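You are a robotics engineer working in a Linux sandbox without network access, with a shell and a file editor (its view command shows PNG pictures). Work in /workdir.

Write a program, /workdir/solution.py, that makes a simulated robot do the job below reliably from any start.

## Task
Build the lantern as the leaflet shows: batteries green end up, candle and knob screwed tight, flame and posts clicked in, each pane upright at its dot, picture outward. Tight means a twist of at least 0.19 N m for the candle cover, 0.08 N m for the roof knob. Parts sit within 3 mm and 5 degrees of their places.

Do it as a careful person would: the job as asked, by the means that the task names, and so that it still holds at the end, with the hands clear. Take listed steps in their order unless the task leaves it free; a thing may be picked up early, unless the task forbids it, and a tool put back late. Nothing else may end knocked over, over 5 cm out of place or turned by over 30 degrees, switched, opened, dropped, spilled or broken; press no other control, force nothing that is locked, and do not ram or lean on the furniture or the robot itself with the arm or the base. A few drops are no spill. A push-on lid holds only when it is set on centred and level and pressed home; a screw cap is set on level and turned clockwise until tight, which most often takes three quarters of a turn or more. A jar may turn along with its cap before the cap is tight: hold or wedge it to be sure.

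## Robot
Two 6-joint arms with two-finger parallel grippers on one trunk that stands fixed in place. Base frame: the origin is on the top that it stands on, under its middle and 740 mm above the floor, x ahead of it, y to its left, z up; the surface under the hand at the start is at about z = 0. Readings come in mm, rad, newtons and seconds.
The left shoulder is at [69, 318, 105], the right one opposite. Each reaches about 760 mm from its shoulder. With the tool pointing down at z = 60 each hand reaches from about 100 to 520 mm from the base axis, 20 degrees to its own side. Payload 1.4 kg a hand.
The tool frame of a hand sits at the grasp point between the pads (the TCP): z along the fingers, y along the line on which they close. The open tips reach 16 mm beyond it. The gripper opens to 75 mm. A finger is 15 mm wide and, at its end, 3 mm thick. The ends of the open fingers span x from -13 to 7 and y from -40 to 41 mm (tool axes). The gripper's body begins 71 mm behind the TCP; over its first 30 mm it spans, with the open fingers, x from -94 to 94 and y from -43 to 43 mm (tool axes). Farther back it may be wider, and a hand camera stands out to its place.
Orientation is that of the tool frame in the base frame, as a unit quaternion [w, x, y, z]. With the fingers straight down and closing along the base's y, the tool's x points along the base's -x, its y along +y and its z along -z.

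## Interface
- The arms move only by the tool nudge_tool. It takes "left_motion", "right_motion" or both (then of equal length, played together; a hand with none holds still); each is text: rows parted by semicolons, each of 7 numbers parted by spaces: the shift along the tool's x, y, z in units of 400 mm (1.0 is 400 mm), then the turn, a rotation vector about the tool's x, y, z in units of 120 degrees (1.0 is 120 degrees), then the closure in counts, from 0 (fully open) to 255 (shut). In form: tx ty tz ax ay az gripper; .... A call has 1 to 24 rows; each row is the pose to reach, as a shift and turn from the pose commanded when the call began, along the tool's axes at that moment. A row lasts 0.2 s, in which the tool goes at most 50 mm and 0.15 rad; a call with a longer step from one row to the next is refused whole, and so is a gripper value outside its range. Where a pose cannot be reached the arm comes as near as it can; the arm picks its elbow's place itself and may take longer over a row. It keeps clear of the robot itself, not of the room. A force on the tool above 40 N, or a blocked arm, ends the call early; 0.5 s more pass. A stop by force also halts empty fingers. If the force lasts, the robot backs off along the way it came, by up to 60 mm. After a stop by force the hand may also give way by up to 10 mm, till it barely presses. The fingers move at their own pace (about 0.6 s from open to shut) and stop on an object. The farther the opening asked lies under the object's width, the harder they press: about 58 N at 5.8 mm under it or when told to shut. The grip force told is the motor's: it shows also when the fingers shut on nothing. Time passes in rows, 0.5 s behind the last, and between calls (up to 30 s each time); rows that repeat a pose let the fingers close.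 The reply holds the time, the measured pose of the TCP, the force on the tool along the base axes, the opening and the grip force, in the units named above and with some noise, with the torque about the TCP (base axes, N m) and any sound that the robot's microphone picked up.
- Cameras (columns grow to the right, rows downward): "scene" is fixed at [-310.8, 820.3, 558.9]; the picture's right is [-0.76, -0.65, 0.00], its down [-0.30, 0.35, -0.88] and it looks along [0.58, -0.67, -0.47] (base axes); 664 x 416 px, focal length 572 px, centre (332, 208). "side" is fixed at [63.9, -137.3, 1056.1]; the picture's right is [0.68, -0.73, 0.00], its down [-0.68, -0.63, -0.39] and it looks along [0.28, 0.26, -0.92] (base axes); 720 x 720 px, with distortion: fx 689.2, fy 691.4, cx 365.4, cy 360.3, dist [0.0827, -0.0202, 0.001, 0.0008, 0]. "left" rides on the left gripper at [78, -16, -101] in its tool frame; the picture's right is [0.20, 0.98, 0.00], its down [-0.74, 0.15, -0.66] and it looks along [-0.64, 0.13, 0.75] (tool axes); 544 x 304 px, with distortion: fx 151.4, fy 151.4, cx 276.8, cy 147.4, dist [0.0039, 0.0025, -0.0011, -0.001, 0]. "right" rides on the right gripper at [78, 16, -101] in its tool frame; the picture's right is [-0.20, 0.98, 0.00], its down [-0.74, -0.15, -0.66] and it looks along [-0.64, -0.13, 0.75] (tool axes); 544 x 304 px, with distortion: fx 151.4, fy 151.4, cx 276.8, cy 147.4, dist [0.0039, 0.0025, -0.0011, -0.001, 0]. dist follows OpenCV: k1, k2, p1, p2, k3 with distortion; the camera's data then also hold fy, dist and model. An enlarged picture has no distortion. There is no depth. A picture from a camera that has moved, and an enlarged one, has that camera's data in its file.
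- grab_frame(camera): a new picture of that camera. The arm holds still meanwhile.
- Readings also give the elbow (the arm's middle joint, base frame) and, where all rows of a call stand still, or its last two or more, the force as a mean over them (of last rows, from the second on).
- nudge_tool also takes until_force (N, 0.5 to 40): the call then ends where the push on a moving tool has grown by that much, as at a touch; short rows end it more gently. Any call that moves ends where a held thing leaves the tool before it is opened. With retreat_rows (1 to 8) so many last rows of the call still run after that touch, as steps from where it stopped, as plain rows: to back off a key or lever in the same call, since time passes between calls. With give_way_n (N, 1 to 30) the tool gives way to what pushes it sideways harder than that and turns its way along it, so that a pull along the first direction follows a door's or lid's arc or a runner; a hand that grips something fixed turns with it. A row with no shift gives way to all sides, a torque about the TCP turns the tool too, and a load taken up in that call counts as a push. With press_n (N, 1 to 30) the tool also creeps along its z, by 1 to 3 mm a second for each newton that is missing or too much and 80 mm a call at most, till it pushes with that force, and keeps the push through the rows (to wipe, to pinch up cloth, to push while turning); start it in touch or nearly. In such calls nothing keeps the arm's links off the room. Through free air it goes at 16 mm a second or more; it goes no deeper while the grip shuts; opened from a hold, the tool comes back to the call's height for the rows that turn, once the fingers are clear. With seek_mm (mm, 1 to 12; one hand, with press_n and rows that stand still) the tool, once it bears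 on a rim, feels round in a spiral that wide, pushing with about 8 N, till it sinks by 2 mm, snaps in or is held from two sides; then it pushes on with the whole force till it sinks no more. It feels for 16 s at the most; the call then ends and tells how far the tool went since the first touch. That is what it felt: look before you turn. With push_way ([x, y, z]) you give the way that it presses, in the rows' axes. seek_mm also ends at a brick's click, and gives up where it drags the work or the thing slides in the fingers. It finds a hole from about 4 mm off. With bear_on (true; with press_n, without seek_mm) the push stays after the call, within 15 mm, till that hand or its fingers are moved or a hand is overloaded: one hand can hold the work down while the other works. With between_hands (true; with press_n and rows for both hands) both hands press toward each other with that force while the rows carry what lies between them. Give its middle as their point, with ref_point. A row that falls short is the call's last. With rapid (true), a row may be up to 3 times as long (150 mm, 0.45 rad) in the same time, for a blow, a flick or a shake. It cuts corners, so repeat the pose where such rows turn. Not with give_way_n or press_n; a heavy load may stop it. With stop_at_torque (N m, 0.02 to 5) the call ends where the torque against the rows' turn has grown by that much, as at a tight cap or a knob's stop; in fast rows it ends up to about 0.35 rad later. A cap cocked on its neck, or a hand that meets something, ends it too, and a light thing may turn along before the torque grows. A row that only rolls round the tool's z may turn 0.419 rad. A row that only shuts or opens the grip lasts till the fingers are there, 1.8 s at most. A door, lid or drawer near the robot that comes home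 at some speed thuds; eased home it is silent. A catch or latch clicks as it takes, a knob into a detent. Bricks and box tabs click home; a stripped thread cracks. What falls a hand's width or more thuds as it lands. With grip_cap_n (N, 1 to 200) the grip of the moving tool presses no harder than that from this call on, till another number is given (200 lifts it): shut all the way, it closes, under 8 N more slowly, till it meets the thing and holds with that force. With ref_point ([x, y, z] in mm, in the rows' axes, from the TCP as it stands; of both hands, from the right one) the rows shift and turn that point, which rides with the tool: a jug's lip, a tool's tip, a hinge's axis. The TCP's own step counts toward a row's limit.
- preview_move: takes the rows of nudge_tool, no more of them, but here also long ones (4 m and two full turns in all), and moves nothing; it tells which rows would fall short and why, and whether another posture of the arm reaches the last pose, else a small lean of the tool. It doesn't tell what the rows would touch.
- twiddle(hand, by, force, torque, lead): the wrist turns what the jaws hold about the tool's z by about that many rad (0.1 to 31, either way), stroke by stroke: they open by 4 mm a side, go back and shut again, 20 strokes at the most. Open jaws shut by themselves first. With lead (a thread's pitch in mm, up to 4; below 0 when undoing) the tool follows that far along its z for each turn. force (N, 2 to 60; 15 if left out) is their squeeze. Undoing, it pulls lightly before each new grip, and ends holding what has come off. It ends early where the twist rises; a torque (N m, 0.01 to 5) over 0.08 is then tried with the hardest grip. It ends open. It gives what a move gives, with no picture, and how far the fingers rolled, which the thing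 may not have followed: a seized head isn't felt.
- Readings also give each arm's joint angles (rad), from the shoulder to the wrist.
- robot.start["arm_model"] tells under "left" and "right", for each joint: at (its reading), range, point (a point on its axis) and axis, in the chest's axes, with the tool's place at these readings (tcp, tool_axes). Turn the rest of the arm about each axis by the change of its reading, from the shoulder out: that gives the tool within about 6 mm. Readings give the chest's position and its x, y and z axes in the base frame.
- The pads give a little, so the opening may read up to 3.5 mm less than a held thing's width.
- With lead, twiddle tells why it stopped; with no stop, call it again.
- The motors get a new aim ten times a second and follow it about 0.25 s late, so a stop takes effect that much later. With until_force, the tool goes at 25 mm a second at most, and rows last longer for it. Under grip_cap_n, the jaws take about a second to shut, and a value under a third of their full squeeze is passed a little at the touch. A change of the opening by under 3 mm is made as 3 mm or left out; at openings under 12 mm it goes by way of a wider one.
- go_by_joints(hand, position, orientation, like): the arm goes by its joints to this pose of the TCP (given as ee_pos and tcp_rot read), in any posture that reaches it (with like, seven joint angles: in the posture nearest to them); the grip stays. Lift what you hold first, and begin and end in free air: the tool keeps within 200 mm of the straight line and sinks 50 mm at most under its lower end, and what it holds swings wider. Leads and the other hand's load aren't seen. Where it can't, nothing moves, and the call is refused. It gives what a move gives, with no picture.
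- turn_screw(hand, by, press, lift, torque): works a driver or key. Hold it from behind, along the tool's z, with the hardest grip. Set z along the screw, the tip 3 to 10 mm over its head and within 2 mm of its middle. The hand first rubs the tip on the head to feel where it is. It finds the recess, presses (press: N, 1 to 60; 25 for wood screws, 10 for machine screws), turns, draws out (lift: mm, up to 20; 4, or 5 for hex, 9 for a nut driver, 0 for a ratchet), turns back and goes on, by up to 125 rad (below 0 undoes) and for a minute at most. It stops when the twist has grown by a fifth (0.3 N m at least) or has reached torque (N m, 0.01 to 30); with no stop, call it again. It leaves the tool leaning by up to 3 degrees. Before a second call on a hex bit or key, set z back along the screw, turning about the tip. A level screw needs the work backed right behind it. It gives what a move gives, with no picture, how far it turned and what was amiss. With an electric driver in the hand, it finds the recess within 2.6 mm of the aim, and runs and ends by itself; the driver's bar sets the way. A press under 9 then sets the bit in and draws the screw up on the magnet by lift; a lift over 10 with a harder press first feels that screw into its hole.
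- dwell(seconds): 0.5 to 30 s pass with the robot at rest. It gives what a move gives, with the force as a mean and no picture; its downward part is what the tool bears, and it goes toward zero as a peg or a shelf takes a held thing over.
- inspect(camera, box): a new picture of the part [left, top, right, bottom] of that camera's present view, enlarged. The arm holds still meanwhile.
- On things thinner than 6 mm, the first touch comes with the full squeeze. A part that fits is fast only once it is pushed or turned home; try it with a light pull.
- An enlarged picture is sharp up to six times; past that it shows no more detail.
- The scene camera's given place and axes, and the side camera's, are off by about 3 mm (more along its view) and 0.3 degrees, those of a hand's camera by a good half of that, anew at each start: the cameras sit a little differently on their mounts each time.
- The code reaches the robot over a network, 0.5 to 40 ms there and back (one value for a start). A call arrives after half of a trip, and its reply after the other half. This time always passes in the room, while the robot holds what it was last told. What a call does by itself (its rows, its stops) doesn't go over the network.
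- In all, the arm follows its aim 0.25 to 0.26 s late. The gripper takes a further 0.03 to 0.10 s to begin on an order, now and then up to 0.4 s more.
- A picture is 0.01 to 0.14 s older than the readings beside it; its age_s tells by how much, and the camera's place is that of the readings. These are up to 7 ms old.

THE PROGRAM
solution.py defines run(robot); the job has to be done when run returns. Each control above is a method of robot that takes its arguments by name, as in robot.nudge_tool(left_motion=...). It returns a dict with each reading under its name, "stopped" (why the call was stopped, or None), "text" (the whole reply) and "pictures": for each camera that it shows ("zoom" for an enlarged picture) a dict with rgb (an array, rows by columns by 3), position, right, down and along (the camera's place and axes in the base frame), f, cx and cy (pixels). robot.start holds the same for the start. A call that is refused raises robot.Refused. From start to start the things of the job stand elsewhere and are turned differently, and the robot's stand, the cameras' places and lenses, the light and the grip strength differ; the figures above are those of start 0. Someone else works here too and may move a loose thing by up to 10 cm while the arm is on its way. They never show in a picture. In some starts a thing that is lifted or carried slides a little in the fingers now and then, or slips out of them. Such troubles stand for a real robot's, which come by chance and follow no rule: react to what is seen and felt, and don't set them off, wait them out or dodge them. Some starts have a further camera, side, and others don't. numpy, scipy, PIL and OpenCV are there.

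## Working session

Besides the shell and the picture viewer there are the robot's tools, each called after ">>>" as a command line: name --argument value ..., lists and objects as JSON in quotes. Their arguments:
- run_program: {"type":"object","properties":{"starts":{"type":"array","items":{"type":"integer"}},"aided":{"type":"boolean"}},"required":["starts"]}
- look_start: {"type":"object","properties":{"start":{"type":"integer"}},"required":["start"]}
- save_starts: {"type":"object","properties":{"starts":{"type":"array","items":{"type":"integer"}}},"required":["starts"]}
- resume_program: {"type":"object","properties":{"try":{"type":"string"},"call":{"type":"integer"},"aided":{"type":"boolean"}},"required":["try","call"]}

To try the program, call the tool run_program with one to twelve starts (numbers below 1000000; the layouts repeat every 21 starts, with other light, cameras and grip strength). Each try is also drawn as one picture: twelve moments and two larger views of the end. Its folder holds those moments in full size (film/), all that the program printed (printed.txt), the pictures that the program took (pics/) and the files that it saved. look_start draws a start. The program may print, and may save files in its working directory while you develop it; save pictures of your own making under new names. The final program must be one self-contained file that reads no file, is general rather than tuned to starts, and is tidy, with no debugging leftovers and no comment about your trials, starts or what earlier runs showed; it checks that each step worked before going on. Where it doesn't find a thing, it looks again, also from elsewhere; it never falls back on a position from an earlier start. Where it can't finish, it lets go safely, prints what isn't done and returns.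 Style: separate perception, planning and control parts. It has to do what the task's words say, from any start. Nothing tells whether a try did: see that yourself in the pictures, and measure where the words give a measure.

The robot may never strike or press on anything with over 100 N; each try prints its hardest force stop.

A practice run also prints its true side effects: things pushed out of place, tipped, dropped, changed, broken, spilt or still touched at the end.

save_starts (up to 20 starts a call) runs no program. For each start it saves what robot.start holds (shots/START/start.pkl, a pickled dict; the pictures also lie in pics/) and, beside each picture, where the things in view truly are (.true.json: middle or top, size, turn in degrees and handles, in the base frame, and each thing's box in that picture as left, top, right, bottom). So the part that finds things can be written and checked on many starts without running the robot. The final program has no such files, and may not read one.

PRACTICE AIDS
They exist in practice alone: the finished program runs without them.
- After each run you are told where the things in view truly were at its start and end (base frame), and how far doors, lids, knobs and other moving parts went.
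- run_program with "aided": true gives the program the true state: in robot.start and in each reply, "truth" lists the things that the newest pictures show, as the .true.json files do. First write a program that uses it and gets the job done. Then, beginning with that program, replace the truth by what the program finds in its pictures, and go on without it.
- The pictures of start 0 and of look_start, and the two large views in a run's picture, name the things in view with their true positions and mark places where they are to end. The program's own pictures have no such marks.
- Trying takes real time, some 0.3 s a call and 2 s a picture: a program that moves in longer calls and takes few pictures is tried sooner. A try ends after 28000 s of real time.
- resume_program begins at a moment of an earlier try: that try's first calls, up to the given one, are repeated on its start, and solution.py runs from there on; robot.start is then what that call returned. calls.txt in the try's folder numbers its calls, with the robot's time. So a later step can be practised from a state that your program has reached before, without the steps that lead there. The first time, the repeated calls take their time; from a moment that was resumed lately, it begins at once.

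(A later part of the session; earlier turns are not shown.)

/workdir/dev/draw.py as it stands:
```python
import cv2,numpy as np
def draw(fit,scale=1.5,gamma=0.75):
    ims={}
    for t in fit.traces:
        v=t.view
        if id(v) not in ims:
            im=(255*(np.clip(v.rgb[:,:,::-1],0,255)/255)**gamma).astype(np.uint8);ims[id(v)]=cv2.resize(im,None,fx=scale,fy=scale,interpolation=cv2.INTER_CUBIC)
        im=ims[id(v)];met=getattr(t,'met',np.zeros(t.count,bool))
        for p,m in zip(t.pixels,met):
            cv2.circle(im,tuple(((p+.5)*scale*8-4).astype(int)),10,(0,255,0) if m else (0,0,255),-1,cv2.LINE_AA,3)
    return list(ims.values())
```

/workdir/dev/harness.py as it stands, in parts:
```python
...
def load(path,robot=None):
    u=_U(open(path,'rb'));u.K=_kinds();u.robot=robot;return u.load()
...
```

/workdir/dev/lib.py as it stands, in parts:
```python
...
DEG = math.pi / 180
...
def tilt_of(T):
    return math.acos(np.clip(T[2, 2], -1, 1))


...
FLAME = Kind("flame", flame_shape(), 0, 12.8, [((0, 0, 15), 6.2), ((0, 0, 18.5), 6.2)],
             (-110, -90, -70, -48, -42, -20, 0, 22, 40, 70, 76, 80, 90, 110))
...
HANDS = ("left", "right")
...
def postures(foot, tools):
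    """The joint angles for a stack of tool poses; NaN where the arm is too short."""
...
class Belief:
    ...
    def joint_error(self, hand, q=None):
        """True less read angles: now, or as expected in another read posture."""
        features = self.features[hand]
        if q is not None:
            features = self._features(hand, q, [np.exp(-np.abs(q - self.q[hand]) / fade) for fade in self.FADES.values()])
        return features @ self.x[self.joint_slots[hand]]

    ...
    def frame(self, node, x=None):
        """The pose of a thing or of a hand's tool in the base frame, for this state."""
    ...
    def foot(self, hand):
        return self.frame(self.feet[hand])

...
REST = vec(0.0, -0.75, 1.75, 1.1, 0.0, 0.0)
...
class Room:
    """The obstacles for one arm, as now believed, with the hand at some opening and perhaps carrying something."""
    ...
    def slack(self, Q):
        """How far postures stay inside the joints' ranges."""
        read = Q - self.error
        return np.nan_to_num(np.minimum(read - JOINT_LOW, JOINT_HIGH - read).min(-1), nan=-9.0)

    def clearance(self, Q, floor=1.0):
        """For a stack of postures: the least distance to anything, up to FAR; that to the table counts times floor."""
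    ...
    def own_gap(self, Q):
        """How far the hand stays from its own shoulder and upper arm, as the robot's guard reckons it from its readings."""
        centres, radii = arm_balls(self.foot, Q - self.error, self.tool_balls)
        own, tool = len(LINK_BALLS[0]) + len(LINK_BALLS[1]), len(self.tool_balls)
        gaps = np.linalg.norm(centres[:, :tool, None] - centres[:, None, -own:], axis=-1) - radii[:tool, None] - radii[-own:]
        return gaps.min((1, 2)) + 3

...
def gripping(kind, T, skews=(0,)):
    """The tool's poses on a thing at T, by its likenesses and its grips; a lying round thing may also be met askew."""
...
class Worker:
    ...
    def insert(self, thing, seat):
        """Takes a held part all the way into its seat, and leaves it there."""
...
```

```bash
cd /workdir; cat src/h_find.py; cat dev/harness.py; cat dev/tp.py; cat dev/ls
```

```text
# ============================================================================
# Perception: finding things
# ============================================================================

def lying(kind, roll=0.0):
    """A kind on its side, with its middle over the origin."""
    T = turn_y(math.pi / 2) @ turn_z(roll) @ shift(0, 0, -kind.middle[2])
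    return shift(0, 0, -apply(T, kind.points)[:, 2].min()) @ T


def on_axis(*heights):
    return np.outer(heights, UP)


class Quarry:
    """How to look for a kind: how many there are, the material that some of its points show, the pitch
    of the search, how it may rest at first and after a fall, and the parts (kind, pose) that it holds."""

    def __init__(self, count, material, keys, pitch, rests=(shift(),), falls=(), load=(), lean=0.002, rise=0.15):
        self.count, self.material, self.keys, self.pitch = count, MATERIAL_INDEX[material], keys, pitch
        self.rests, self.falls, self.load, self.lean, self.rise = list(rests), list(falls), list(load), lean, rise


PANE_SLOTS = {"green": (60, -40), "blue": (-60, 40), "pink": (-60, -40), "yellow": (60, 40)}
QUARRIES = {
    BASE: Quarry(1, "brown", ring(55, BASE_TOP, count=8), 6),
    ROOF: Quarry(1, "slate", ring(38, 28, count=6), 6),
    FRAME: Quarry(1, "brown", ring(55, 8, count=8), 6, [shift(z=18)], [shift()]),
    COVER: Quarry(1, "wax", on_axis(31, 50), 5, falls=[lying(COVER)]),
    PANE_RACK: Quarry(1, "wood", ring(45, 14, count=8), 9, load=[(PANES[c], shift(x, y, 5)) for c, (x, y) in PANE_SLOTS.items()]),
    POST_RACK: Quarry(1, "wood", ring(22, 19, count=6), 5, load=[(POST, shift(x, 0, 19)) for x in (-78, -26, 26, 78)]),
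    BATTERY: Quarry(3, "lime", on_axis(44), 2.5, falls=[lying(BATTERY), shift(z=5)]),
    FLAME: Quarry(1, "orange", on_axis(17), 2.5, [lying(FLAME), shift(z=8)], lean=0.03, rise=3),
    KNOB: Quarry(1, "red", on_axis(18), 3, [shift(z=6)], [lying(KNOB)], rise=8),
    BAR: Quarry(0, "wood", ring(15, 17, count=4), 7),
    POST: Quarry(0, "brown", on_axis(25, 50, 75, 100), 3.5, [], [lying(POST)]),
}
LANDMARKS = (BASE, ROOF, FRAME, COVER, PANE_RACK, POST_RACK)
TABLE_RANGE = ((20, 550), (-660, 660))
TABLE_SPOTS = box_corners(range(60, 540, 30), range(-630, 631, 30), (10,))
LEAFLET_SPOTS = box_corners(range(470, 690, 6), range(-450, 450, 6), (0,))
LEAFLET_REST = turn_z(-math.pi / 2) @ turn_x(-0.425)


class Colours:
    """For each material, how much each pixel of a picture is like it."""

    def __init__(self, view):
        self.view, self.tones = view, view.tones(cv2.GaussianBlur(view.rgb, (0, 0), 1.0))
        self.maps, self.sighted = {}, []

    def at(self, material, points):
        """The likeness at points in the camera's frame; NaN out of view."""
        if material not in self.maps:
            self.maps[material] = np.pad(likeness(self.tones, material, 2.5), 1, constant_values=np.nan)
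        view, depth = self.view, np.maximum(points[..., 2], 1e-3)
        u, v = (np.clip(points[..., k] / depth * view.focal[k] + view.centre[k] + 1.5, 0, size + 1).astype(np.int32)
                for k, size in enumerate((view.width, view.height)))
        return self.maps[material][v, u]


def probes(parts, eye, step):
    """Pairs of points just inside and outside the outlines of parts (kind, pose), and the materials inside."""
    rows = []
    for kind, T in parts:
        E = kind.shape.edges(apply(inverse(T), eye))
        E = E[E[:, 10] == 0]
        rows.append(np.column_stack([apply(T, E[:, :3]), E[:, 3:6] @ T[:3, :3].T, E[:, 6:9] @ T[:3, :3].T, E[:, 9]]))
    E = np.vstack(rows)
    E = E[::1 + len(E) // 120]
    sight = unit(E[:, :3] - eye)
    out = unit(np.cross(E[:, 3:6], sight))
    out *= -np.sign((out * E[:, 6:9]).sum(1))[:, None] * step
    bodies = [(shift(*-eye) @ T, kind.shape.solids, -0.35) for kind, T in parts]
    rim = ~hidden(E[:, :3] + out - eye + (300 if len(parts) == 1 else 0) * sight, bodies)
    return E[rim, :3] - out[rim], E[rim, :3] + out[rim], E[rim, 9].astype(int)


def hunches(colours, eye, parts, spots, pitch, span):
    """For each spot on the table: how well the outlines of parts fit there at best, and at which yaw."""
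    reach = max(np.linalg.norm(apply(T, kind.points)[:, :2], axis=1).max() for kind, T in parts)
    yaws = np.linspace(0, span, int(span * reach / pitch / 1.5) + 1, endpoint=False)
    scores = np.zeros((len(spots), len(yaws)))
    cells = np.unique(np.round(unit(spots - eye[:3, 3]) * 3), axis=0, return_inverse=True)[1].ravel()
    for cell in range(cells.max() + 1):
        some = np.flatnonzero(cells == cell)
        middle = spots[some].mean(0)
        origins = apply(inverse(eye), spots[some]).astype(np.float32)[:, None]
        step = max(0.7 * pitch, 2 * norm(middle - eye[:3, 3]) / colours.view.focal[0])
        for k, yaw in enumerate(yaws):
            inner, outer, materials = probes([(kind, turn_z(yaw) @ T) for kind, T in parts], eye[:3, 3] - middle, step)
            for material in np.unique(materials):
                a, b = (colours.at(material, origins + (side[materials == material] @ eye[:3, :3]).astype(np.float32))
                        for side in (inner, outer))
                scores[some, k] += np.nan_to_num((a - b) / (a + b + 0.25), nan=0.1).clip(-0.1, 0.55).sum(1) / len(materials) / 0.55
    return scores.max(1), yaws[scores.argmax(1)]


class Finder:
    """Searches undistorted pictures for things, enters them in the belief and keeps count of their sightings."""

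    def __init__(self, belief, eyes):
        self.belief, self.eyes = belief, eyes
        self.paper, self.covered = np.zeros(len(LEAFLET_SPOTS)), np.zeros(len(TABLE_SPOTS))
        self.settled = False

    # ---- what is known

    def loose(self, kind=None):
        """The things that stand on the table by themselves, the surest first."""
        things = [t for t in self.belief.things if t.parent is None and t.kind in QUARRIES and kind in (None, t.kind) and not t.lost]
        return sorted(things, key=lambda t: -self.merit(t))

    def merit(self, thing):
        return sum(np.clip(quality - 0.42, -0.15, 0.5) * min(count / 30, 1) for _, quality, count in thing.sightings)

    def sure(self, thing):
        """Whether a thing has shown well from different sides."""
        eyes = np.array([eye for eye, quality, _ in thing.sightings if quality > 0.56]).reshape(-1, 3)
        rays = unit(eyes - apply(self.belief.frame(thing), thing.kind.middle))
        return len(rays) > 1 and (rays @ rays.T).min() < 0.96 and self.merit(thing) > 0.55

    def missing(self):
        return [kind for kind, quarry in QUARRIES.items() if sum(self.sure(t) for t in self.loose(kind)) < quarry.count]

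    def overlaps(self, thing, share=0.3):
        """Whether a better known thing takes up the same room."""
        points = apply(self.belief.frame(thing), 0.7 * thing.kind.points + 0.3 * thing.kind.middle)
        for other in self.belief.things:
            root, alike = root_of(other), other.kind is thing.kind
            if root is not thing and not root.lost and root.parent is None and (self.merit(root) >= self.merit(thing) if alike else root.kind in LANDMARKS and self.sure(root)):
                local = apply(inverse(self.belief.frame(other)), points)
                depth = np.min([solid.distance(local) for solid in other.kind.shape.solids], axis=0)
                if (depth < (9 if alike else -1)).mean() > share:
                    return True
        return False

    # ---- sighting known things

    def fit(self, colours, things):
        """Fits things, with all that they carry. Gives the fit, its gain, and for each thing its quality and its count of edges."""
        parts = [t for t in self.belief.things if root_of(t) in things]
        fit, K = self.eyes.fit(colours.view, parts)
        counts = np.array([[count * (root_of(t) is thing) for t, count in zip(parts, fit.counts)] for thing in things])
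        plausible = fit.x @ fit.x < 24 + 5 * len(parts)
        return fit, K, plausible * (counts @ fit.quality) / np.maximum(counts.sum(1), 14), counts.sum(1)

    def note(self, colours, thing, quality, count):
        thing.sightings.append((self.eyes.eye(colours.view.camera)[:3, 3], quality, count))
        trace("sight", thing.kind.name, round(quality, 2), count, self.belief.frame(thing)[:3, 3])
        if quality >= 0.5:
            for part in self.belief.family(thing):
                colours.sighted.append(part)
                if quality > 0.6 and root_of(part).kind is not BASE or len(self.belief.family(thing)) == 1:
                    self.orient(colours, part)

    def sight(self, colours, thing, least):
        """Fits one thing to a picture and notes how well it showed. Tells whether that was this well."""
        fit, K, (quality,), (count,) = self.fit(colours, [thing])
        if count < 14 * len(fit.counts) or quality < least and not thing.sightings:
            return False
        if quality >= least:
            beyond_doubt = thing.kind in LANDMARKS and quality > 0.72 and count > 60 and fit.x @ fit.x < 12 + 4 * len(fit.counts)
            self.eyes.accept(fit, K, None if beyond_doubt else self.belief.family(thing))
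        self.note(colours, thing, quality, count)
        return quality >= least

    def in_view(self, colours, thing):
        parts = self.belief.family(thing)
        points = np.vstack([apply(self.belief.frame(t), t.kind.points[::3]) for t in parts])
        local = apply(inverse(self.eyes.eye(colours.view.camera)), points)
        return (colours.view.inside(colours.view.project(local)) & self.eyes.sees(colours.view.camera, points, parts)).mean() > 0.25

    def take_bearings(self, colours):
        """Corrects the camera's pose by the known landmarks that agree with each other; gives these."""
        things = [t for t in self.loose() if t.kind in LANDMARKS and self.merit(t) > 0.2 and self.in_view(colours, t)]
        while things:
            fit, K, quality, counts = self.fit(colours, things)
            trace("bearings", "", [t.kind.name for t in things], quality * 100, counts, round(float(fit.x @ fit.x), 1))
            if quality.min() > 0.52 and np.dot(quality - 0.45, counts) > 18:
                self.eyes.accept(fit, K)
                for sighting in zip(things, quality, counts):
                    self.note(colours, *sighting)
                break
            del things[quality.argmin()]
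        return things

    def orient(self, colours, thing):
        """Turns the base by its dots, the frame by its stand and a pane by its picture, where the outline cannot tell."""
        camera, T = colours.view.camera, self.belief.frame(thing)
        back = inverse(self.eyes.eye(camera))
        if thing.kind is BASE:
            dots = apply(T, [(x * DOT_REACH, y * DOT_REACH, BASE_TOP) for x, y in SIDES.values()])
            for k, colour in enumerate(SIDES):
                thing.votes += np.roll(np.nan_to_num(colours.at(MATERIAL_INDEX[colour], apply(back, dots))), -k)
        elif thing.kind is FRAME:
            for k in (0, 1):
                ledges = apply(T @ turn_z(k * math.pi / 2), box_corners(range(-24, 25, 12), (-70, 70), (-14,)))
                thing.votes[k] += np.nansum(colours.at(MATERIAL_INDEX["wood"], apply(back, ledges[self.eyes.sees(camera, ledges)])))
        elif thing.kind in PANES.values():
            side = unit(apply(inverse(back @ T), vec(0, 0, 0)) - thing.kind.middle)[1]
            face = apply(T, box_corners(range(-30, 31, 5), (math.copysign(1.5, side),), range(24, 90, 5)))
            pixels = colours.view.project(apply(back, face[self.eyes.sees(camera, face, [thing])]))
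            hues = sample(colours.tones, pixels[colours.view.inside(pixels)])[:, 1:]
            if abs(side) > 0.3 and len(hues) > 150:
                variety = np.mean(np.linalg.norm(hues - np.median(hues, axis=0), axis=1) > 0.3)
                trace("face", thing.kind.name, round(side, 2), round(variety, 2))
                thing.votes[0 if (variety > 0.2) == (side < 0) else 2] += abs(side)
        k = int(thing.votes.argmax())
        self.belief.turn(thing, k * math.pi / 2)
        thing.votes = np.roll(thing.votes, -k)

    # ---- searching

    def explained(self, colours, kind, keys):
        """Which sets of key points show something of the same colour that has been sighted in this picture."""
        back = inverse(self.eyes.eye(colours.view.camera))
        bodies = [(back @ self.belief.frame(t), t.kind.shape.solids, 2.0) for t in colours.sighted
                  if t in self.belief.things and QUARRIES[kind].material in t.kind.shape.samples[:, 18:]]
        return hidden(3 * apply(back, keys.reshape(-1, 3)), bodies).reshape(keys.shape[:2]).mean(1) > 0.6

    def candidates(self, colours, kind, load, outline, rests):
        """The likeliest poses of a kind with its load, within an outline (x and y ranges), the best first."""
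        quarry, eye = QUARRIES[kind], self.eyes.eye(colours.view.camera)
        spots = box_corners(*(np.arange(low, high, quarry.pitch) for low, high in outline), (0,))
        found = []
        for rest in rests:
            level = abs(rest[2, 2]) > 0.999
            keys = apply(rest, quarry.keys)
            keys = keys if level else (keys * UP)[:1]
            like = np.nan_to_num(colours.at(quarry.material, apply(inverse(eye), spots[:, None] + keys)), nan=0.1).mean(1)
            likely = np.argsort(-like)[:min(3000, (like > 0.12).sum())]
            likely = likely[~self.explained(colours, kind, spots[likely, None] + keys)]
            if len(likely):
                folds = 1 if not level or any(k in PANES.values() for k, _ in load) else 4 if kind is BASE else kind.folds or np.inf
                parts = [(k, rest @ T) for k, T in [(kind, shift())] + load]
                scores, yaws = hunches(colours, eye, parts, spots[likely], quarry.pitch, 2 * math.pi / folds)
                found += [(score, standing(*spot, yaw) @ rest) for score, spot, yaw in zip(scores, spots[likely], yaws) if score > 0.3]
        best = []
        for score, T in sorted(found, key=lambda pair: -pair[0]):
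            if all(norm(T[:3, 3] - other[:3, 3]) > max(4 * quarry.pitch, 0.4 * kind.radius) for other in best):
                best.append(T)
                trace("hunch", kind.name, round(score, 2), T[:3, 3])
                if len(best) > quarry.count + 1:
                    break
        return best

    def try_at(self, colours, thing, T):
        """Puts a thing where a camera seems to show it, as unsure as that camera's pose is. Tells whether it fits there."""
        belief, quarry, middle = self.belief, QUARRIES[thing.kind], apply(T, thing.kind.middle)
        camera = belief.cameras[colours.view.camera]
        if self.explained(colours, thing.kind, apply(T, quarry.keys)[None])[0]:
            return False
        belief.put(thing, T, spreads(300, quarry.rise, quarry.lean, 1), axes=shift(*middle))
        ray = along(middle - belief.frame(camera)[:3, 3], middle)
        belief.pin(thing, camera, ray, vec(0.7 * quarry.pitch, 0.7 * quarry.pitch, *[np.inf] * 4))
        reach = np.linalg.norm((apply(T, thing.kind.points) - middle)[:, :2], axis=1).max()
        belief.pin(thing, camera, shift(*middle), vec(*[np.inf] * 5, min(quarry.pitch / reach, 0.25)))
        return not self.overlaps(thing) and self.sight(colours, thing, 0.58)

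    def discover(self, colours, kind):
        """Enters the things of a kind that a picture shows."""
        belief, quarry = self.belief, QUARRIES[kind]
        for T in self.candidates(colours, kind, quarry.load, TABLE_RANGE, quarry.rests):
            thing = belief.add(kind, T, spreads())
            for part, local in quarry.load:
                lean = vec(0.6, 0.6, 0.3, 0.02, 0.02, 0.02) if part is POST else vec(0.6, 0.6, 0.3, 0.05, 0.003, 0.008)
                belief.add(part, T @ local, lean, thing, T @ local).votes[0] = 0.7
            if not self.try_at(colours, thing, T):
                belief.drop(thing)

    def relocate(self, colours, thing, reach):
        """Searches a picture for a lost thing, this far round its last place."""
        belief, quarry, last = self.belief, QUARRIES[thing.kind], self.belief.frame(thing)
        load = [(t.kind, inverse(last) @ belief.frame(t)) for t in belief.family(thing)[1:]]
        outline = [(max(c - reach, low - 80), min(c + reach, high + 80)) for c, (low, high) in zip(last[:2, 3], TABLE_RANGE)]
        for T in self.candidates(colours, thing.kind, load, outline, quarry.rests + quarry.falls):
            for k in range(4 if thing.kind is BASE else 1):
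                before = belief.snapshot()
                thing.sightings, thing.votes = [], np.zeros(4)
                if self.try_at(colours, thing, T @ turn_z(k * math.pi / 2)):
                    thing.lost = False
                    return
                belief.restore(before)

    def take_grey(self, view):
        """Learns the colour that the table top has for a camera."""
        points = box_corners(range(60, 540, 10), range(-400, 500, 10), (0,))
        pixels = view.project(apply(inverse(self.eyes.eye(view.camera)), points[self.eyes.sees(view.camera, points)]))
        lens = self.eyes.lenses[view.camera]
        lens.table = np.vstack([lens.table, sample(view.rgb, pixels[view.inside(pixels)])])
        if len(lens.table) > 30:
            view.grey = lens.grey = np.log(np.median(lens.table, axis=0) + 8)

    def scan(self, view, reach=0.0):
        """Takes in one picture: sights what is known, gives up what does not show, and searches for what is wanted."""
        if not self.settled:
            self.take_grey(view)
        colours, eye = Colours(view), self.eyes.eye(view.camera)
        done = self.take_bearings(colours)
        for group in (LANDMARKS, [kind for kind in QUARRIES if kind not in LANDMARKS]):
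            for thing in self.loose():
                if thing.kind in group and thing not in done and self.in_view(colours, thing):
                    unreal = not self.sight(colours, thing, 0.5) and self.merit(thing) < 0.08
                    if self.settled:
                        thing.lost = unreal and thing.kind is not BAR
                    elif unreal or self.overlaps(thing):
                        self.belief.drop(thing)
            for kind in group:
                if not self.settled and (kind in self.missing() or kind is BAR):
                    self.discover(colours, kind)
        for thing in self.belief.things:
            if thing.lost and reach:
                self.relocate(colours, thing, reach)
        if not self.settled:
            self.paper += hunches(colours, eye, [(LEAFLET, LEAFLET_REST)], LEAFLET_SPOTS, 14, 0)[0]
        self.covered += self.eyes.sees(view.camera, TABLE_SPOTS) * np.minimum(450 / np.linalg.norm(TABLE_SPOTS - eye[:3, 3], axis=1), 1) ** 2

    def rest(self, thing):
        """Takes in that a small thing rests on the table, on a bar or in one, whichever is nearest."""
        belief, T = self.belief, self.belief.frame(thing)
        middle = apply(T, thing.kind.middle)
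        on_bar = any(BAR.shape.solids[0].distance(apply(inverse(belief.frame(bar)), middle * (1, 1, 0) + UP * 8)) < 0 for bar in self.loose(BAR))
        if thing.kind is KNOB and tilt_of(T) < 0.5:
            belief.put(thing, standing(*T[:2, 3], 17 * on_bar), spreads(2.5, 0.4, 0.004, 0.01))
        elif thing.kind is FLAME and tilt_of(T) > 0.7 and not on_bar:
            belief.put(thing, standing(*middle[:2], 0, math.atan2(T[1, 2], T[0, 2])) @ lying(FLAME), spreads(2, 0.4, 0.04, 0.06), axes=shift(*middle))
        elif thing.kind is FRAME and T[2, 3] > 9:
            stands = [t for t in belief.things if t.kind is STAND] or [belief.add(STAND, shift(), spreads())]
            belief.put(stands[0], flattened(T), spreads(1, 0.1, 0.002, 0.01))

    def settle(self):
        """Ends the survey: keeps the best of each kind, and sets up the obstacles round the kit."""
        belief = self.belief
        for kind, quarry in QUARRIES.items():
            for k, thing in enumerate(self.loose(kind)):
                if self.merit(thing) < 0.3 or self.overlaps(thing, 0.04) if kind is BAR else k >= quarry.count:
                    belief.drop(thing)
        for thing in self.loose():
            self.rest(thing)
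        ys = np.concatenate([apply(belief.frame(t), t.kind.corners)[:, 1] for t in self.loose() if t.kind is not BAR])
        low, high = ys.min(), ys.max()
        among = (LEAFLET_SPOTS[:, 1] > low) & (LEAFLET_SPOTS[:, 1] < high)
        sheet = apply(shift(*LEAFLET_SPOTS[np.argmax(self.paper * among)]) @ LEAFLET_REST, LEAFLET.corners * (1.04, 1, 1.02))
        belief.fixtures = FIXTURES + [Solid(np.vstack([sheet - (10, 0, 0), sheet * (0, 1, 1) + (720, 0, 0)]))]
        for edge, way in ((low, -1), (high, 1)):
            belief.fixtures += [Solid(box_corners((130, 720), (edge + way * gap, way * 1500), (0, top))) for gap, top in ((45, 45), (140, 230))]
        self.settled = True
"""dev: logging wrappers, checkpoints"""
import os,pickle,time,sys,copy
import numpy as np,cv2
import lib
from draw import draw
np.set_printoptions(precision=2,suppress=True,linewidth=220)
LOG=open('log.txt','a');T0=time.time()
def log(*a):
    print(*a,file=LOG);LOG.flush()
class Wrap:
    calls=0;sim=0
    def __init__(s,r,n=0): s.r=r;s.start=r.start;s.Refused=r.Refused;Wrap.calls=n;s.truth=None
    def __getattr__(s,name):
        f=getattr(s.r,name)
        def g(**k):
            Wrap.calls+=1
            out=f(**k)
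            if out.get('truth'): s.truth=out['truth']
            if 'time_s' in out: Wrap.sim=out['time_s']
            if name not in('inspect','grab_frame'):
                h=k.get('hand') or ('left' if 'left_motion' in k else 'right');rows=k.get(h+'_motion','').count(';')+1
                txt=' | '.join(l for l in out['text'].split('\n') if l.strip() and not l.startswith(('stops so far','left_','right_','time_s','chest','left joints','right joints')))
                log(f"  c{Wrap.calls} t{Wrap.sim:.1f} {name} {h} rows{rows}",{a:b for a,b in k.items() if a not in('left_motion','right_motion','hand','position','orientation')} or '','pos',out[h+'_ee_pos'],'F',out[h+'_force'],'M',out[h+'_ft_torque'],'w',out[h+'_width'],out[h+'_grip_force'],'STOP '+out['stopped'] if out['stopped'] else '',txt[:400])
            return out
        return g
lib.trace=lambda *a:log('    ',*[np.array(x) if isinstance(x,tuple) else x for x in a])
KEEP=[];SAVE={'views':False,'pics':True}
_fit=lib.Eyes.fit;_study=lib.Eyes.study;N=[0];FITS=[]
def fit(self,view,things):
    f,K=_fit(self,view,things);FITS.append((f,list(things)));return f,K
def study(self,view,things,*a,**k):
    FITS.clear();out=_study(self,view,things,*a,**k)
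    if FITS:
        N[0]+=1;f,th=FITS[-1];name=f'{Wrap.calls:04d}_{N[0]:03d}'
        log(f'  v{name} {view.camera} f{view.focal[0]:.0f}',' '.join(f'{t.kind.name}:{s:.2f}' for t,s in out.items()),'n',FITS[0][0].counts,'chi %.1f'%(f.x@f.x))
        if SAVE['pics']:
            os.makedirs('dbg',exist_ok=True);ims=[draw(g,1.3)[0] for g in([FITS[0][0]])];cv2.imwrite(f'dbg/{name}.jpg',ims[0])
        if SAVE['views']:
            os.makedirs('views',exist_ok=True);f,th=FITS[0];v=copy.copy(view);v.rgb=v.rgb.astype(np.uint8)
            pickle.dump((v,[(t.kind.name,T,s,c,sc) for t,T,s,c,sc in zip(th,f.places(f.x),f.support,f.counts,f.screens(f.x))]),open(f'views/{name}.pkl','wb'))
    return out
lib.Eyes.fit=fit;lib.Eyes.study=study

# ---- checkpoints
import io
def _kinds():
    K={k.name:k for k in vars(lib).values() if isinstance(k,lib.Kind)};K.update({k.name:k for k in lib.PANES.values()})
    K.update({f'finger{s}':k for s,k in lib.FINGER_KINDS.items()});return K
class _P(pickle.Pickler):
    def persistent_id(s,o):
        if isinstance(o,lib.Kind): return next(n for n,k in s.K.items() if k is o)
        if isinstance(o,Wrap): return '#robot'
class _U(pickle.Unpickler):
    def persistent_load(s,n): return s.robot if n=='#robot' else s.K[n]
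def checkpoint(state,label):
    os.makedirs('cp',exist_ok=True)
    with open(f'cp/{Wrap.calls}.pkl','wb') as f:
        p=_P(f);p.K=_kinds();p.dump(state)
    log(f'=== CP {Wrap.calls} t{Wrap.sim:.0f} real{time.time()-T0:.0f} cpu{time.process_time():.0f} {label}')
def load(path,robot=None):
    u=_U(open(path,'rb'));u.K=_kinds();u.robot=robot;return u.load()
def resumed(robot):
    """state from dev/resume.txt ('run call') if this is a resumed try"""
    if robot.start.get('time_s',1)==0: return None
    run,call=open('/workdir/dev/resume.txt').read().split()[:2];Wrap.calls=int(call)
    log('RESUMED',run,call);return load(f'/workdir/runs/{run}/cp/{call}.pkl',robot)
_play=lib.Arms.play
def play(self,hand,aims,*a,**k):
    out=_play(self,hand,aims,*a,**k);F=lib.arm_foot(hand)
    LAG.append((hand,self.aim[hand]-self.belief.q[hand]));return out
LAG=[];lib.Arms.play=play
"""offline: survey -> plan the whole job with a teleporting worker"""
import sys,pickle,glob,time,os
sys.path.insert(0,'/workdir/dev')
from lib import *
import lib,scene,harness as H
np.set_printoptions(precision=0,suppress=True,linewidth=200)
lib.Eyes.fit=H._fit;lib.Eyes.study=H._study
def state(s):
    p=f'/workdir/dev/cache/{s}.pkl'
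    if os.path.exists(p): return H.load(p)
    lib.trace=lambda *a:0
    st,D,T=pickle.load(open(sorted(glob.glob(f'/workdir/runs/*_start{s}/survey.pkl'))[-1],'rb'))
    b=Belief(st);eyes=Eyes(scene.Fake(st),b);f=Finder(b,eyes)
    for c,r,v in sorted(D,key=lambda d:d[0] not in HANDS):
        v.rgb=cv2.imdecode(v.rgb,1).astype(np.float32);v.trimmed(.022);b.read(r);f.scan(v)
    print(s,'missing',[k.name for k in f.missing()])
    f.settle();eyes.robot=None
    os.makedirs('/workdir/dev/cache',exist_ok=True)
    with open(p,'wb') as o: P=H._P(o);P.K=H._kinds();P.dump((b,f))
    return b,f
class W(Worker):
    def pick(s,t,h,g): b=s.belief;T=b.frame(t);b.put(t,b.frame(h)@inverse(T@g)@squeezed(t.kind,T,T@g,g),spreads(),h)
    def insert(s,t,seat):
        b,h=s.belief,t.parent
        room=Room(b,h,release_for(t.kind),ignore=[t],other=REST)
        c=rate(room,seat.place(b)@likenesses(t.kind)@inverse(t.local),seat.mouths[0]+2,seat.mouths[0]+14,least=-3)
        seat.local=seat.local@likenesses(t.kind)[c.argmin()]
        b.put(t,seat.place(b),spreads(),seat.parent);seat.occupant=t;seat.fast=True
    def set_down(s,t,p): s.belief.put(t,p,spreads());OUT.append('STOP')
    def slide(s,base,handles,goal):
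        b=s.belief
        for k in range(5):
            d,a=gap_between(b.frame(base),goal)
            if d<10 and a<.12: return
            hand,handle,grip,path=plan_slide(b,base,handles,goal)
            if hand is None and k: return
            if hand is None: raise Trouble("cannot slide")
            OUT.append(f'SLIDE({d:.0f},{a/DEG:.0f})');base.local=path[-1]
OUT=[];HOOK=None
def top(b,path,mark=None):
    im=np.full((400,720,3),255,np.uint8);px=lambda P:np.column_stack([360-P[:,1]/2,380-P[:,0]/2]).astype(np.int32)
    for s in b.fixtures: cv2.polylines(im,[cv2.convexHull(px(s.corners))],True,(160,160,160))
    for t in b.things:
        for s in t.kind.shape.solids: cv2.polylines(im,[cv2.convexHull(px(apply(b.frame(t),s.corners)))],True,(0,0,255) if t is mark else (0,0,0))
    for h in HANDS: cv2.circle(im,tuple(px(arm_foot(h)[None,:3,3])[0].tolist()),26,(255,0,0))
    cv2.putText(im,path[-10:],(5,390),0,.6,(0,0,0));cv2.imwrite(path,im)
def one(s):
    b,f=state(s);OUT.clear();t0=time.process_time()
    for h in HANDS: b.q[h]=REST.copy();b.features[h]=b._features(h,REST)
    def tr(*a):
        if a[0]=='plan':
            if a[2][0][0]!='slide': OUT.append(f'{a[1][:3]}{a[3][0][0].upper()}{a[2][0][1]:.1f}')
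        if a[0]=='TROUBLE': OUT.append('!!'+a[2])
    lib.trace=tr
    j=Job.__new__(Job);j.belief=b;j.worker=W(b,None,None);j.scout=type('S',(),dict(finder=f,survey=lambda s:0))()
    def mend(t,seat):
        th=[x for x in b.things if x.kind is seat.kind and root_of(x) is not j.base]
        if th:
            th=th[0]
            OUT.append(f'at{b.frame(th)[:3,3]} pick{[round(pick_costs(b,h,th)[0].min(),1) for h in HANDS]} seat{[round(seat_costs(b,h,th,seat).min(),1) for h in HANDS]}'.replace('np.float64',''))
            top(b,f'/workdir/view/top{s}.png',th)
            if HOOK: HOOK(j,th,seat)
        else: th=b.add(seat.kind,shift(),spreads())
        b.put(th,seat.place(b),spreads(),seat.parent);seat.occupant=th;seat.fast=True;t.mended=True
    j.mend=mend;j.build()
    print(s,'L',s%21,f'cpu{time.process_time()-t0:.0f}',' '.join(OUT),flush=True)
if __name__=='__main__':
    S=[int(a) for a in sys.argv[1:] if a.isdigit()] or [105,1]+list(range(107,126))
    import multiprocessing as mp
    with mp.Pool(2) as p: p.map(one,S,1)
#!/bin/bash
# short traces of a run: ls run [width]
/workdir/dev/lt "$1" 4000 | grep -v '^ *\(sight\|hunch\|bearings\|face\|found\)' | sed 's/np.float64//g; s/\[ /[/g; s/ \]/]/g; s/\([0-9]\.[0-9][0-9]\)[0-9]*/\1/g; s/ real[0-9]* cpu[0-9]*//; s/ False//g' | awk '/^===/{print;next}{printf "%s",$0}END{print ""}' | cut -c1-${2:-600}
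```

```bash
cd /workdir; cat dev/why.py; mkdir -p /tmp/w; cd /tmp/w; cat > l8.py <<'E'
import sys;sys.path.insert(0,'/workdir/dev')
from lib import *
import lib,harness as H
np.set_printoptions(precision=1,suppress=True,linewidth=200)
b,seat=H.load('/workdir/runs/033_start134/cp/320.pkl')
th=[t for t in b.things if t.kind is FLAME][0];T=b.frame(th);print(T, b.foot('right')[:3,3],b.joint_error('right')*57)
for t in b.things:
    if t.parent is None: print(t.kind.name,b.frame(t)[:3,3])
for hand in HANDS:
  room=Room(b,hand,45,other=REST)
  for skew in range(-90,91,10):
    tools=gripping(FLAME,T,(skew,)).reshape(-1,4,4)
    Q=postures(room.foot,tools);s=room.slack(Q);ok=s>0.05
    if ok.any():
        c=room.clearance(Q[ok]);g=room.own_gap(Q[ok]);k=np.argsort(-np.minimum(g,c+10))[:3]
        print(hand,skew,[(round(180-tilt_of(tools[ok][i])/DEG),round(s[ok][i],2),round(c[i],1),round(g[i],1)) for i in k].__repr__().replace('np.float64',''))
E
OMP_NUM_THREADS=1 python3 l8.py
```

```text
import sys;sys.path.insert(0,'/workdir/dev')
import tp
from tp import *
np.set_printoptions(precision=2,suppress=True,linewidth=200)
def parts(b,h,room,Q):
    c,r=arm_balls(room.foot,Q[None],room.tool_balls);c=c[0];fixed=4
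    out={'self':room.own_gap(Q[None])[0],'table':(c[:-fixed,2]-r[:-fixed]).min(),'mate':(cdist(c[:-fixed],room.mate[0])-room.mate[1]-r[:-fixed,None]).min()-10}
    for n,T,s in [(f'fix{i}',np.eye(4),s) for i,s in enumerate(b.fixtures)]+[(t.kind.name,b.frame(t),s) for t in b.things for s in t.kind.shape.solids]:
        d=s.distance(apply(inverse(T),c[:-fixed]))-r[:-fixed];k=d.argmin()
        if d[k]<out.get(n,99): out[n]=d[k]
    return {k:round(float(v),1) for k,v in out.items() if v<3}
def hook(j,th,seat):
    b=j.belief;T=b.frame(th);k=th.kind
    old=k.tilts;k.tilts=range(-140,141,5)
    sk=SKEWS
    for h in HANDS:
      for other in (REST,):
        room=Room(b,h,open_for(th.kind),other=other);tools=gripping(th.kind,T,sk);sh=tools.shape[:2];tools=tools.reshape(-1,4,4);lift=hover_for(th.kind,T,tools)
        Q=postures(room.foot,tools);U=eased_postures(room.foot,raised(room.foot,tools,lift),room.error);sl=np.minimum(room.slack(Q),room.slack(U)+.03)
        g0,g1=room.clearance(np.nan_to_num(Q)),room.clearance(np.nan_to_num(U));gap=np.minimum(g0,g1+3);score=np.minimum((sl-.05)*60,gap-1.5)
        for i in np.argsort(-score)[:5]:
            l,g=np.unravel_index(i,sh)
            if score[i]>-12: print(' ',h,other[0],f'lik{l} hold{g//len(k.tilts)} tilt{k.tilts[g%len(k.tilts)]} slack{sl[i]:.2f} gap{g0[i]:.1f} {g1[i]:.1f}',Q[i],parts(b,h,room,Q[i]),parts(b,h,room,U[i]))
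    k.tilts=old
tp.HOOK=hook
for s in sys.argv[1:]: tp.one(int(s))
[[   0.    -0.2    1.   120.4]
 [   0.     1.     0.2 -316.7]
 [  -1.     0.     0.     6.1]
 [   0.     0.     0.     1. ]] [  64.2 -297.6   -1. ] [0.5 0.6 0.4 1.7 0.6 0.2]
roof [ 461.1 -167.3    0.4]
pane rack [331.7  92.8   0.1]
post rack [526.7 101.9  -0.3]
bar [485.8 376.9  -0. ]
base [ 243.6 -154.7    0.1]
top frame [ 467.4 -463.7   17.9]
bar [321.6 430.3  -0. ]
flame [ 120.4 -316.7    6.1]
knob [ 173.7 -480.     0. ]
bar [ 257.1 -383.2    0.1]
stand [ 467.1 -463.5    0. ]
left 20 [(70, (0.29), (-52.5), (209.0)), (70, (0.28), (-52.5), (208.0)), (68, (0.08), (-62.0), (210.6))]
left 30 [(70, (0.45), (-52.5), (236.2)), (70, (0.45), (-52.5), (236.1)), (90, (0.3), (-100.1), (225.9))]
left 40 [(48, (0.7), (-45.2), (216.3)), (48, (0.67), (-46.6), (215.7)), (70, (0.62), (-52.5), (239.9))]
left 50 [(48, (0.95), (-45.4), (225.7)), (48, (0.93), (-45.5), (225.3)), (42, (0.67), (-46.9), (214.4))]
left 60 [(42, (0.81), (-44.1), (220.5)), (42, (0.85), (-45.2), (221.2)), (48, (1.1), (-45.9), (230.2))]
left 70 [(42, (0.94), (-44.1), (224.5)), (42, (0.91), (-44.4), (223.9)), (48, (1.11), (-44.5), (232.1))]
left 80 [(42, (0.95), (-45.4), (225.2)), (42, (0.98), (-46.3), (225.8)), (48, (1.07), (-46.8), (233.2))]
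left 90 [(42, (0.98), (-49.0), (225.5)), (42, (0.94), (-49.2), (224.9)), (48, (1.04), (-49.9), (232.6))]
right -90 [(20, (0.47), (-1.1), (12.3)), (20, (0.46), (-1.3), (9.4)), (14, (0.44), (-1.1), (4.9))]
right -80 [(20, (0.47), (0.4), (18.9)), (14, (0.46), (0.1), (11.3)), (20, (0.47), (-1.0), (16.0))]
right -70 [(20, (0.47), (0.6), (11.2)), (20, (0.47), (0.6), (11.0)), (10, (0.45), (0.4), (11.2))]
right -60 [(14, (0.49), (1.7), (3.5)), (14, (0.48), (0.5), (3.3)), (20, (0.47), (1.2), (3.1))]
right -50 [(20, (0.47), (-5.1), (-5.1)), (20, (0.47), (-6.1), (-6.1)), (14, (0.49), (-6.2), (-6.2))]
right -40 [(20, (0.47), (-13.1), (-13.1)), (20, (0.47), (-14.6), (-14.6)), (14, (0.49), (-15.8), (-15.8))]
right -30 [(20, (0.47), (-20.6), (-20.6)), (50, (0.28), (-32.1), (18.6)), (50, (0.29), (-32.1), (15.7))]
right -20 [(50, (0.29), (-32.1), (12.9)), (50, (0.28), (-32.1), (16.0)), (20, (0.47), (-27.0), (-27.0))]
right -10 [(50, (0.29), (-32.1), (12.9)), (50, (0.3), (-32.1), (9.8)), (20, (0.47), (-31.0), (-31.0))]
right 0 [(50, (0.3), (-32.1), (9.4)), (50, (0.3), (-32.1), (6.4)), (20, (0.29), (-29.3), (-29.3))]
right 10 [(0, (0.39), (-19.3), (-19.3)), (0, (0.4), (-21.6), (-21.6)), (50, (0.31), (-32.1), (5.7))]
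right 20 [(0, (0.38), (-11.9), (-11.9)), (0, (0.39), (-12.5), (-12.5)), (10, (0.44), (-17.9), (-17.9))]
right 30 [(10, (0.43), (-7.2), (-7.2)), (0, (0.38), (-7.4), (-7.4)), (10, (0.43), (-8.4), (-8.4))]
right 40 [(10, (0.41), (-1.1), (-1.1)), (14, (0.43), (-1.6), (-1.6)), (14, (0.44), (-2.9), (-2.9))]
right 50 [(20, (0.43), (-0.6), (0.3)), (20, (0.44), (-1.0), (-1.0)), (14, (0.41), (-3.0), (-3.0))]
right 60 [(20, (0.41), (-3.7), (-3.7)), (20, (0.4), (-5.8), (-5.8)), (14, (0.38), (-9.7), (-9.7))]
right 70 [(20, (0.4), (-4.3), (-4.3)), (20, (0.39), (-6.4), (-6.4)), (20, (0.37), (-11.1), (-11.1))]
right 80 [(20, (0.44), (-2.8), (2.6)), (20, (0.43), (-2.8), (0.1)), (0, (0.36), (-17.6), (-17.6))]
right 90 [(20, (0.46), (-1.3), (9.4)), (20, (0.45), (-2.1), (6.6)), (0, (0.37), (-13.9), (-13.9))]
```

```bash
cd /workdir; for s in 141 146 135; do echo "#### $s"; dev/ls runs/033_start$s 900 | tail -12; done
```

```text
#### 141
 plan post 2 [('pick', 0.3)] ['right' '32'] aim [2.26 5.82] aim [1.12 3.05] aim [1.17 2.82] down 0 [1.83 -0.7] aim [1.07 2.9] aim [0.69 2.88] down 0 [0.51 -1.62] down 4 [1.08 -6.98] push 12 [0.64 0.56] True DONE post 2 [0.18 0.26]=== t415 c539 post 2
 plan post 3 [('pick', 0.2)] ['left' '32'] aim [1.53 2.49] aim [0.34 3.65] down 0 [0.36 -2.13] down 4 [0.94 -8.47] push 12 [0.49 0.38] True DONE post 3 [0.26 0.51]=== t445 c576 post 3
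 plan post 4 [('pick', 0.2)] ['left' '22'] aim [1.3 4.8] aim [1.14 2.24] aim [0.72 2.26] down 0 [0.26 -3.28] push 12 [0.66 0.44] True DONE post 4 [0.16 0.22]=== t474 c614 post 4
 plan giraffe pane [('pick', 0.2)] ['right' '28'] aim [0.64 3.9] down 0 [0.9 -4.52] lower [0.45 77.86] lower [0.18 48.57] lower [0.26 20.59] push 3 [0.13 0.42] DONE giraffe pane [0.61 -0.13]=== t512 c655 giraffe pane
 plan butterfly pane [('slide', 1.8), ('pick', inf)] slid [0.78 0.04] plan butterfly pane [('pick', 0.5)] ['right' '28'] aim [0.71 6.49] down 0 [0.51 -4.21] lower [0.7 77.74] lower [0.62 50.37] lower [0.43 24.93] push 3 [0.43 0.63] DONE butterfly pane [0.11 0.14]=== t565 c712 butterfly pane
 plan fish pane [('slide', 2.6), ('pick', inf)] slid [1.43 0.04] plan fish pane [('pick', 1.5)] ['left' '34'] aim [1.26 1.54] down 0 [0.75 -3.02] lower [0.69 78.23] lower [0.79 51.06] lower [0.95 23.07] push 3 [0.46 -0.09] DONE fish pane [0.24 -0.5]=== t629 c769 fish pane
 plan flower pane [('slide', 2.2), ('pick', 5.3)] slid [1.4 0.02] plan flower pane [('pick', 1.4)] ['left' '28'] aim [3.6 -0.2] aim [2.04 5.11] aim [1.33 1.72] down 0 [1.05 -3.75] lower [0.5 76.64] lower [0.38 49.17] lower [0.13 20.44] push 3 [1.64 0.45] DONE flower pane [0.2 0.19]=== t686 c832 flower pane
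 plan top frame [('pick', 0.1)] ['right' '22'] aim [0.68 3.87] down 0 [0.42 -4.35] push 3 [0.62 -0.1] DONE top frame [0.25 -0.17]=== t716 c864 top frame
 plan roof [('pick', 0.7)] ['right' '32'] aim [4.91 0.12] aim [1.1 2.37] down 0 [0.94 -2.59] push 3 [1.14 0.36] DONE roof [0.5 0.07]=== t749 c899 roof
 plan knob [('pick', 3.9)] ['right' '29'] aim [0.98 3.15] aim [0.68 3.52] down 0 [0.95 0.81] down 4 [0.86 0.88] down 8 [0.86 0.81] aim [3.49 3.39] aim [5.36 2.51] aim [2.73 2.3] aim [2.45 2.19] down 0 [0.46 -1.36] screw [0.9 0.9 0.07 6.05] screw [1.9 1.9 0.1 5.72] screw [1.9 1.9 0.02 5.38] screw [1.9 1.9 0.09 4.98] screw [1.9 1.9 0.09 4.62] screw [1.9 1.9 0.12 4.38] screw [1.9 1.9 0.06 3.58] screw [1.9 1.9 0.11 3.79] screw [1.9 1.9 0.08 3.31] screw [1.9 1.9 0.08 3.06] screw [1.9 1.9 0.07 2.83] screw [1.9 1.9 0.07 2.66] screw [2. 2. 0.07 2.16] screw [2. 2. 0.08 1.93] screw [2. 2. 0.08 1.66] screw [2. 2. 0.06 1.39] screw [1.8 1.8 0.09 1.01] screw [0.2 0.19 0.06 1.05] screw [0.6 0.59 0.1 1.03] screw [0.6 0.59 0.03 0.99] screw [0.5 0.49 0.07 0.86] screw [0.3 0.29 0.04 1.] screw [0.5 0.49 0.06 0.71] screw [0.5 0.49 0.08 0.68] screw [0.5 0.5 0.13 0.62] screw [0.4 0.4 0.1 0.5] screw [0.5 0.49 0
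=== END t1071 c1188

#### 146
 plan post 2 [('pick', 0.1)] ['left' '12'] jolted post 0.38 0.70 aim [1.81 4.82] aim [2.12 3.55] aim [1.16 2.36] down 0 [0.36 -5.03] push 12 [0.31 1.42] push 20 [0.09 0.27] True DONE post 2 [0.09 0.27]=== t393 c488 post 2
 plan post 3 [('pick', 0.1)] ['left' '12'] aim [1.3 4.72] aim [0.79 2.76] down 0 [1.72 -1.58] aim [2.18 2.97] aim [1.17 3.99] aim [1.21 3.41] aim [0.84 3.84] down 0 [3.13 -0.83] aim [0.4 6.08] down 0 [0.49 -4.31] push 12 [0.35 1.25] push 20 [0.08 0.18] True DONE post 3 [0.1 0.12]=== t432 c548 post 3
 plan post 4 [('pick', 0.1)] ['left' '12'] aim [2.44 4.23] aim [1.91 3.08] aim [0.46 2.46] down 0 [0.23 -4.47] push 12 [0.43 1.6] push 20 [0.09 0.41] True DONE post 4 [0.23 0.12]=== t465 c590 post 4
 plan butterfly pane [('pick', 1.2)] ['left' '22'] aim [0.82 5.88] down 0 [0.88 -6.33] lower [0.57 75.51] lower [0.8 46.19] lower [0.41 17.19] push 3 [0.14 -0.18] DONE butterfly pane [0.11 -0.39]=== t507 c632 butterfly pane
 plan flower pane [('slide', 1.3), ('pick', inf)] slid [2.08 0.] plan flower pane [('pick', 0.4)] ['left' '28'] aim [1.1 3.31] down 0 [0.31 -4.38] lower [0.62 77.47] lower [0.9 48.62] lower [0.68 21.76] push 3 [0.38 -0.29] DONE flower pane [0.04 -0.4]=== t562 c689 flower pane
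 plan giraffe pane [('pick', 0.6)] ['left' '28'] aim [0.98 4.68] down 0 [0.77 -4.55] lower [0.38 75.58] lower [0.69 47.4] lower [0.27 18.46] push 3 [1. 0.69] DONE giraffe pane [0.21 0.21]=== t596 c730 giraffe pane
 plan fish pane [('slide', 1.3), ('pick', 6.2)] slid [3.14 0.03] plan fish pane [('pick', 0.4)] ['left' '28'] aim [2.03 4.43] aim [0.58 3.52] down 0 [0.68 -4.14] lower [0.65 77.07] lower [0.68 48.38] lower [0.41 18.72] push 3 [0.99 -0.06] DONE fish pane [0.15 -0.15]=== t649 c790 fish pane
 plan top frame [('pick', 0.3)] ['right' '32'] aim [3.96 2.26] aim [2.48 7.09] aim [2.07 4.75] aim [0.92 4.87] down 0 [1.2 -5.3] push 3 [0.9 1.79] push 8 [1.28 0.36] DONE top frame [0.54 -0.08]=== t684 c835 top frame
 plan roof [('pick', 0.6)] ['left' '22'] aim [2.7 3.53] aim [1.48 2.59] down 0 [0.59 -4.16] push 3 [1.3 -0.43] DONE roof [0.61 -0.91]=== t714 c870 roof
 plan knob [('pick', 4.4), ('shift_over', 8.3)] ['left' '36'] aim [0.61 7.23] aim [1.36 3.5] aim [0.2 2.16] down 0 [0.52 -1.4] screw [1.1 1.09 0.07 5.97] screw [2.1 2.08 0.04 5.55] screw [2.1 2.08 0.05 5.33] screw [2.1 2.09 0.1 4.97] screw [2.1 2.09 0.1 4.74] screw [2.2 2.19 0.06 4.34] screw [2.2 2.19 -0.01 3.91] screw [2.1 2.09 0.11 3.61] screw [2.1 2.09 0.05 3.26] screw [2.1 2.09 0.1 2.95] screw [2.1 2.09 -0.02 2.64] screw [2.1 2.09 -0.01 2.33] screw [2.1 2.1 0.05 2.04] screw [2.1 2.1 0.07 1.68] screw [2.1 2.1 0.06 1.32] screw [1.6 1.59 0.04 0.97] screw [0.5 0.5 0. 0.98] screw [0.5 0.49 0.11 1.08] screw [0.8 0.79 0. 0.75] screw [0.5 0.49 0.04 0.68] screw [0.4 0.39 0.04 0.65] screw [0.5 0.49 0.07 0.78] screw [0.5 0.49 0.04 0.58] screw [0.5 0.49 0.08 0.33] screw [0.5 0.49 0.06 0.37] screw [0.2 0.19 0.06 0.37] screw [0.5 0.48 0.15 0.29] jolted knob 0.64 0.87 screw [0.5 0.21 0.35 -0.46] sc
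=== END t998 c1128

#### 135
 plan post 2 [('pick', 0.2)] ['left' '32'] aim [2.29 2.48] aim [0.2 2.98] down 0 [0.26 -2.51] push 12 [0.51 1.41] push 20 [0.14 0.28] True DONE post 2 [0.13 0.31]=== t438 c554 post 2
 plan post 3 [('pick', 0.2)] ['left' '32'] aim [1.7 7.08] aim [0.11 2.4] down 0 [0.44 -5.] push 12 [0.58 1.28] push 20 [0.15 0.05] True DONE post 3 [0.14 0.36]=== t478 c592 post 3
 plan post 4 [('pick', 0.5)] ['left' '42'] aim [1.69 5.48] aim [1.25 1.76] aim [0.17 1.21] down 0 [0.21 -3.11] push 12 [0.27 0.17] True DONE post 4 [0.09 0.57]=== t514 c630 post 4
 plan butterfly pane [('pick', 0.4)] ['right' '28'] aim [1.27 5.38] down 0 [0.94 -3.] lower [0.05 80.97] lower [0.3 54.77] lower [0.59 28.43] lower [0.77 2.14] push 3 [1.08 0.75] DONE butterfly pane [0.75 0.29]=== t551 c674 butterfly pane
 plan flower pane [('slide', 1.2), ('pick', inf)] slid [2.69 0.03] plan flower pane [('pick', 0.3)] ['right' '28'] aim [1.08 10.97] aim [1.44 1.75] down 0 [0.64 -3.99] lower [0.25 77.89] lower [0.8 49.38] lower [0.55 21.15] push 3 [1. 0.58] DONE flower pane [0.21 0.]=== t604 c733 flower pane
 plan giraffe pane [('slide', 1.5), ('pick', inf)] slid [1.42 0.03] plan giraffe pane [('pick', 0.5)] ['left' '34'] jolted giraffe pane 0.15 0.97 jolted post 0.40 0.66 aim [2.27 -3.01] jolted giraffe pane 0.56 0.80 aim [1.67 5.06] aim [3.47 1.84] jolted post 0.67 0.92 aim [6.08 2.69] down 0 [4.38 -2.05] aim [2.27 4.4] aim [1.13 2.13] down 0 [1.09 -5.08] lower [0.22 76.18] lower [0.34 48.78] lower [0.23 19.64] push 3 [0.24 0.19] DONE giraffe pane [0.03 -0.11]=== t671 c809 giraffe pane
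 plan fish pane [('slide', 1.5), ('pick', inf)] slid [3.43 0.02] plan fish pane [('pick', 0.6)] ['left' '34'] jolted fish pane 0.29 0.97 aim [1.81 1.08] aim [2.51 3.61] aim [1.57 5.22] down 0 [0.65 -6.57] lower [0.42 74.74] lower [0.25 45.86] lower [0.43 18.51] push 3 [0.32 0.15] DONE fish pane [0.11 -0.23]=== t732 c872 fish pane
 plan top frame [('pick', 0.1)] ['right' '22'] aim [0.8 6.16] down 0 [0.37 -3.97] push 3 [0.6 1.32] DONE top frame [0.34 0.34]=== t766 c905 top frame
 plan roof [('pick', 0.6)] ['right' '32'] aim [2.57 3.96] aim [0.89 2.9] down 0 [1.32 -4.09] push 3 [1.09 0.47] DONE roof [0.78 -0.13]=== t795 c940 roof
 plan knob [('pick', 4.0)] ['right' '29'] aim [2.51 5.24] aim [1.63 2.83] aim [0.6 2.45] down 0 [0.81 -1.26] screw [0.8 0.79 0.04 6.01] screw [1. 0.99 0.08 6.01] screw [1. 1.01 0.09 5.8] screw [1. 1. 0.05 5.61] screw [1. 1. 0.04 5.4] screw [1. 0.99 0.06 5.29] screw [1. 1. 0.01 5.17] screw [1. 1. 0.04 5.11] screw [1. 1. 0.04 4.75] screw [1. 0.99 0.05 4.69] screw [1. 0.99 0.04 4.55] screw [1. 1. 0.11 4.37] screw [1. 0.99 0.11 4.26] screw [1.1 1.1 0.03 3.99] screw [1. 0.99 0.04 3.89] screw [1.1 1.1 0.06 3.79] screw [1.1 1.1 0.06 3.56] screw [1.1 1.1 0.07 3.39] screw [1.1 1.1 0.04 3.23] screw [1.1 1.09 0.07 3.08] screw [1.1 1.11 0.12 2.99] screw [1.1 1.1 0.01 2.78] screw [1. 0.99 0.05 2.53] screw [1.1 1.1 0.07 2.46] screw [1.1 1.1 0.08 2.23] screw [1.1 1.1 0.06 2.01] screw [1. 0.99 0.07 1.77] screw [1.2 1.19 0.05 1.65] screw [1.2 1.2 0.04 1.51] screw [1.1 1.1 0.1 1.3] screw [1.1 1.1 0.09 1.2
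=== END t1166 c1357
```

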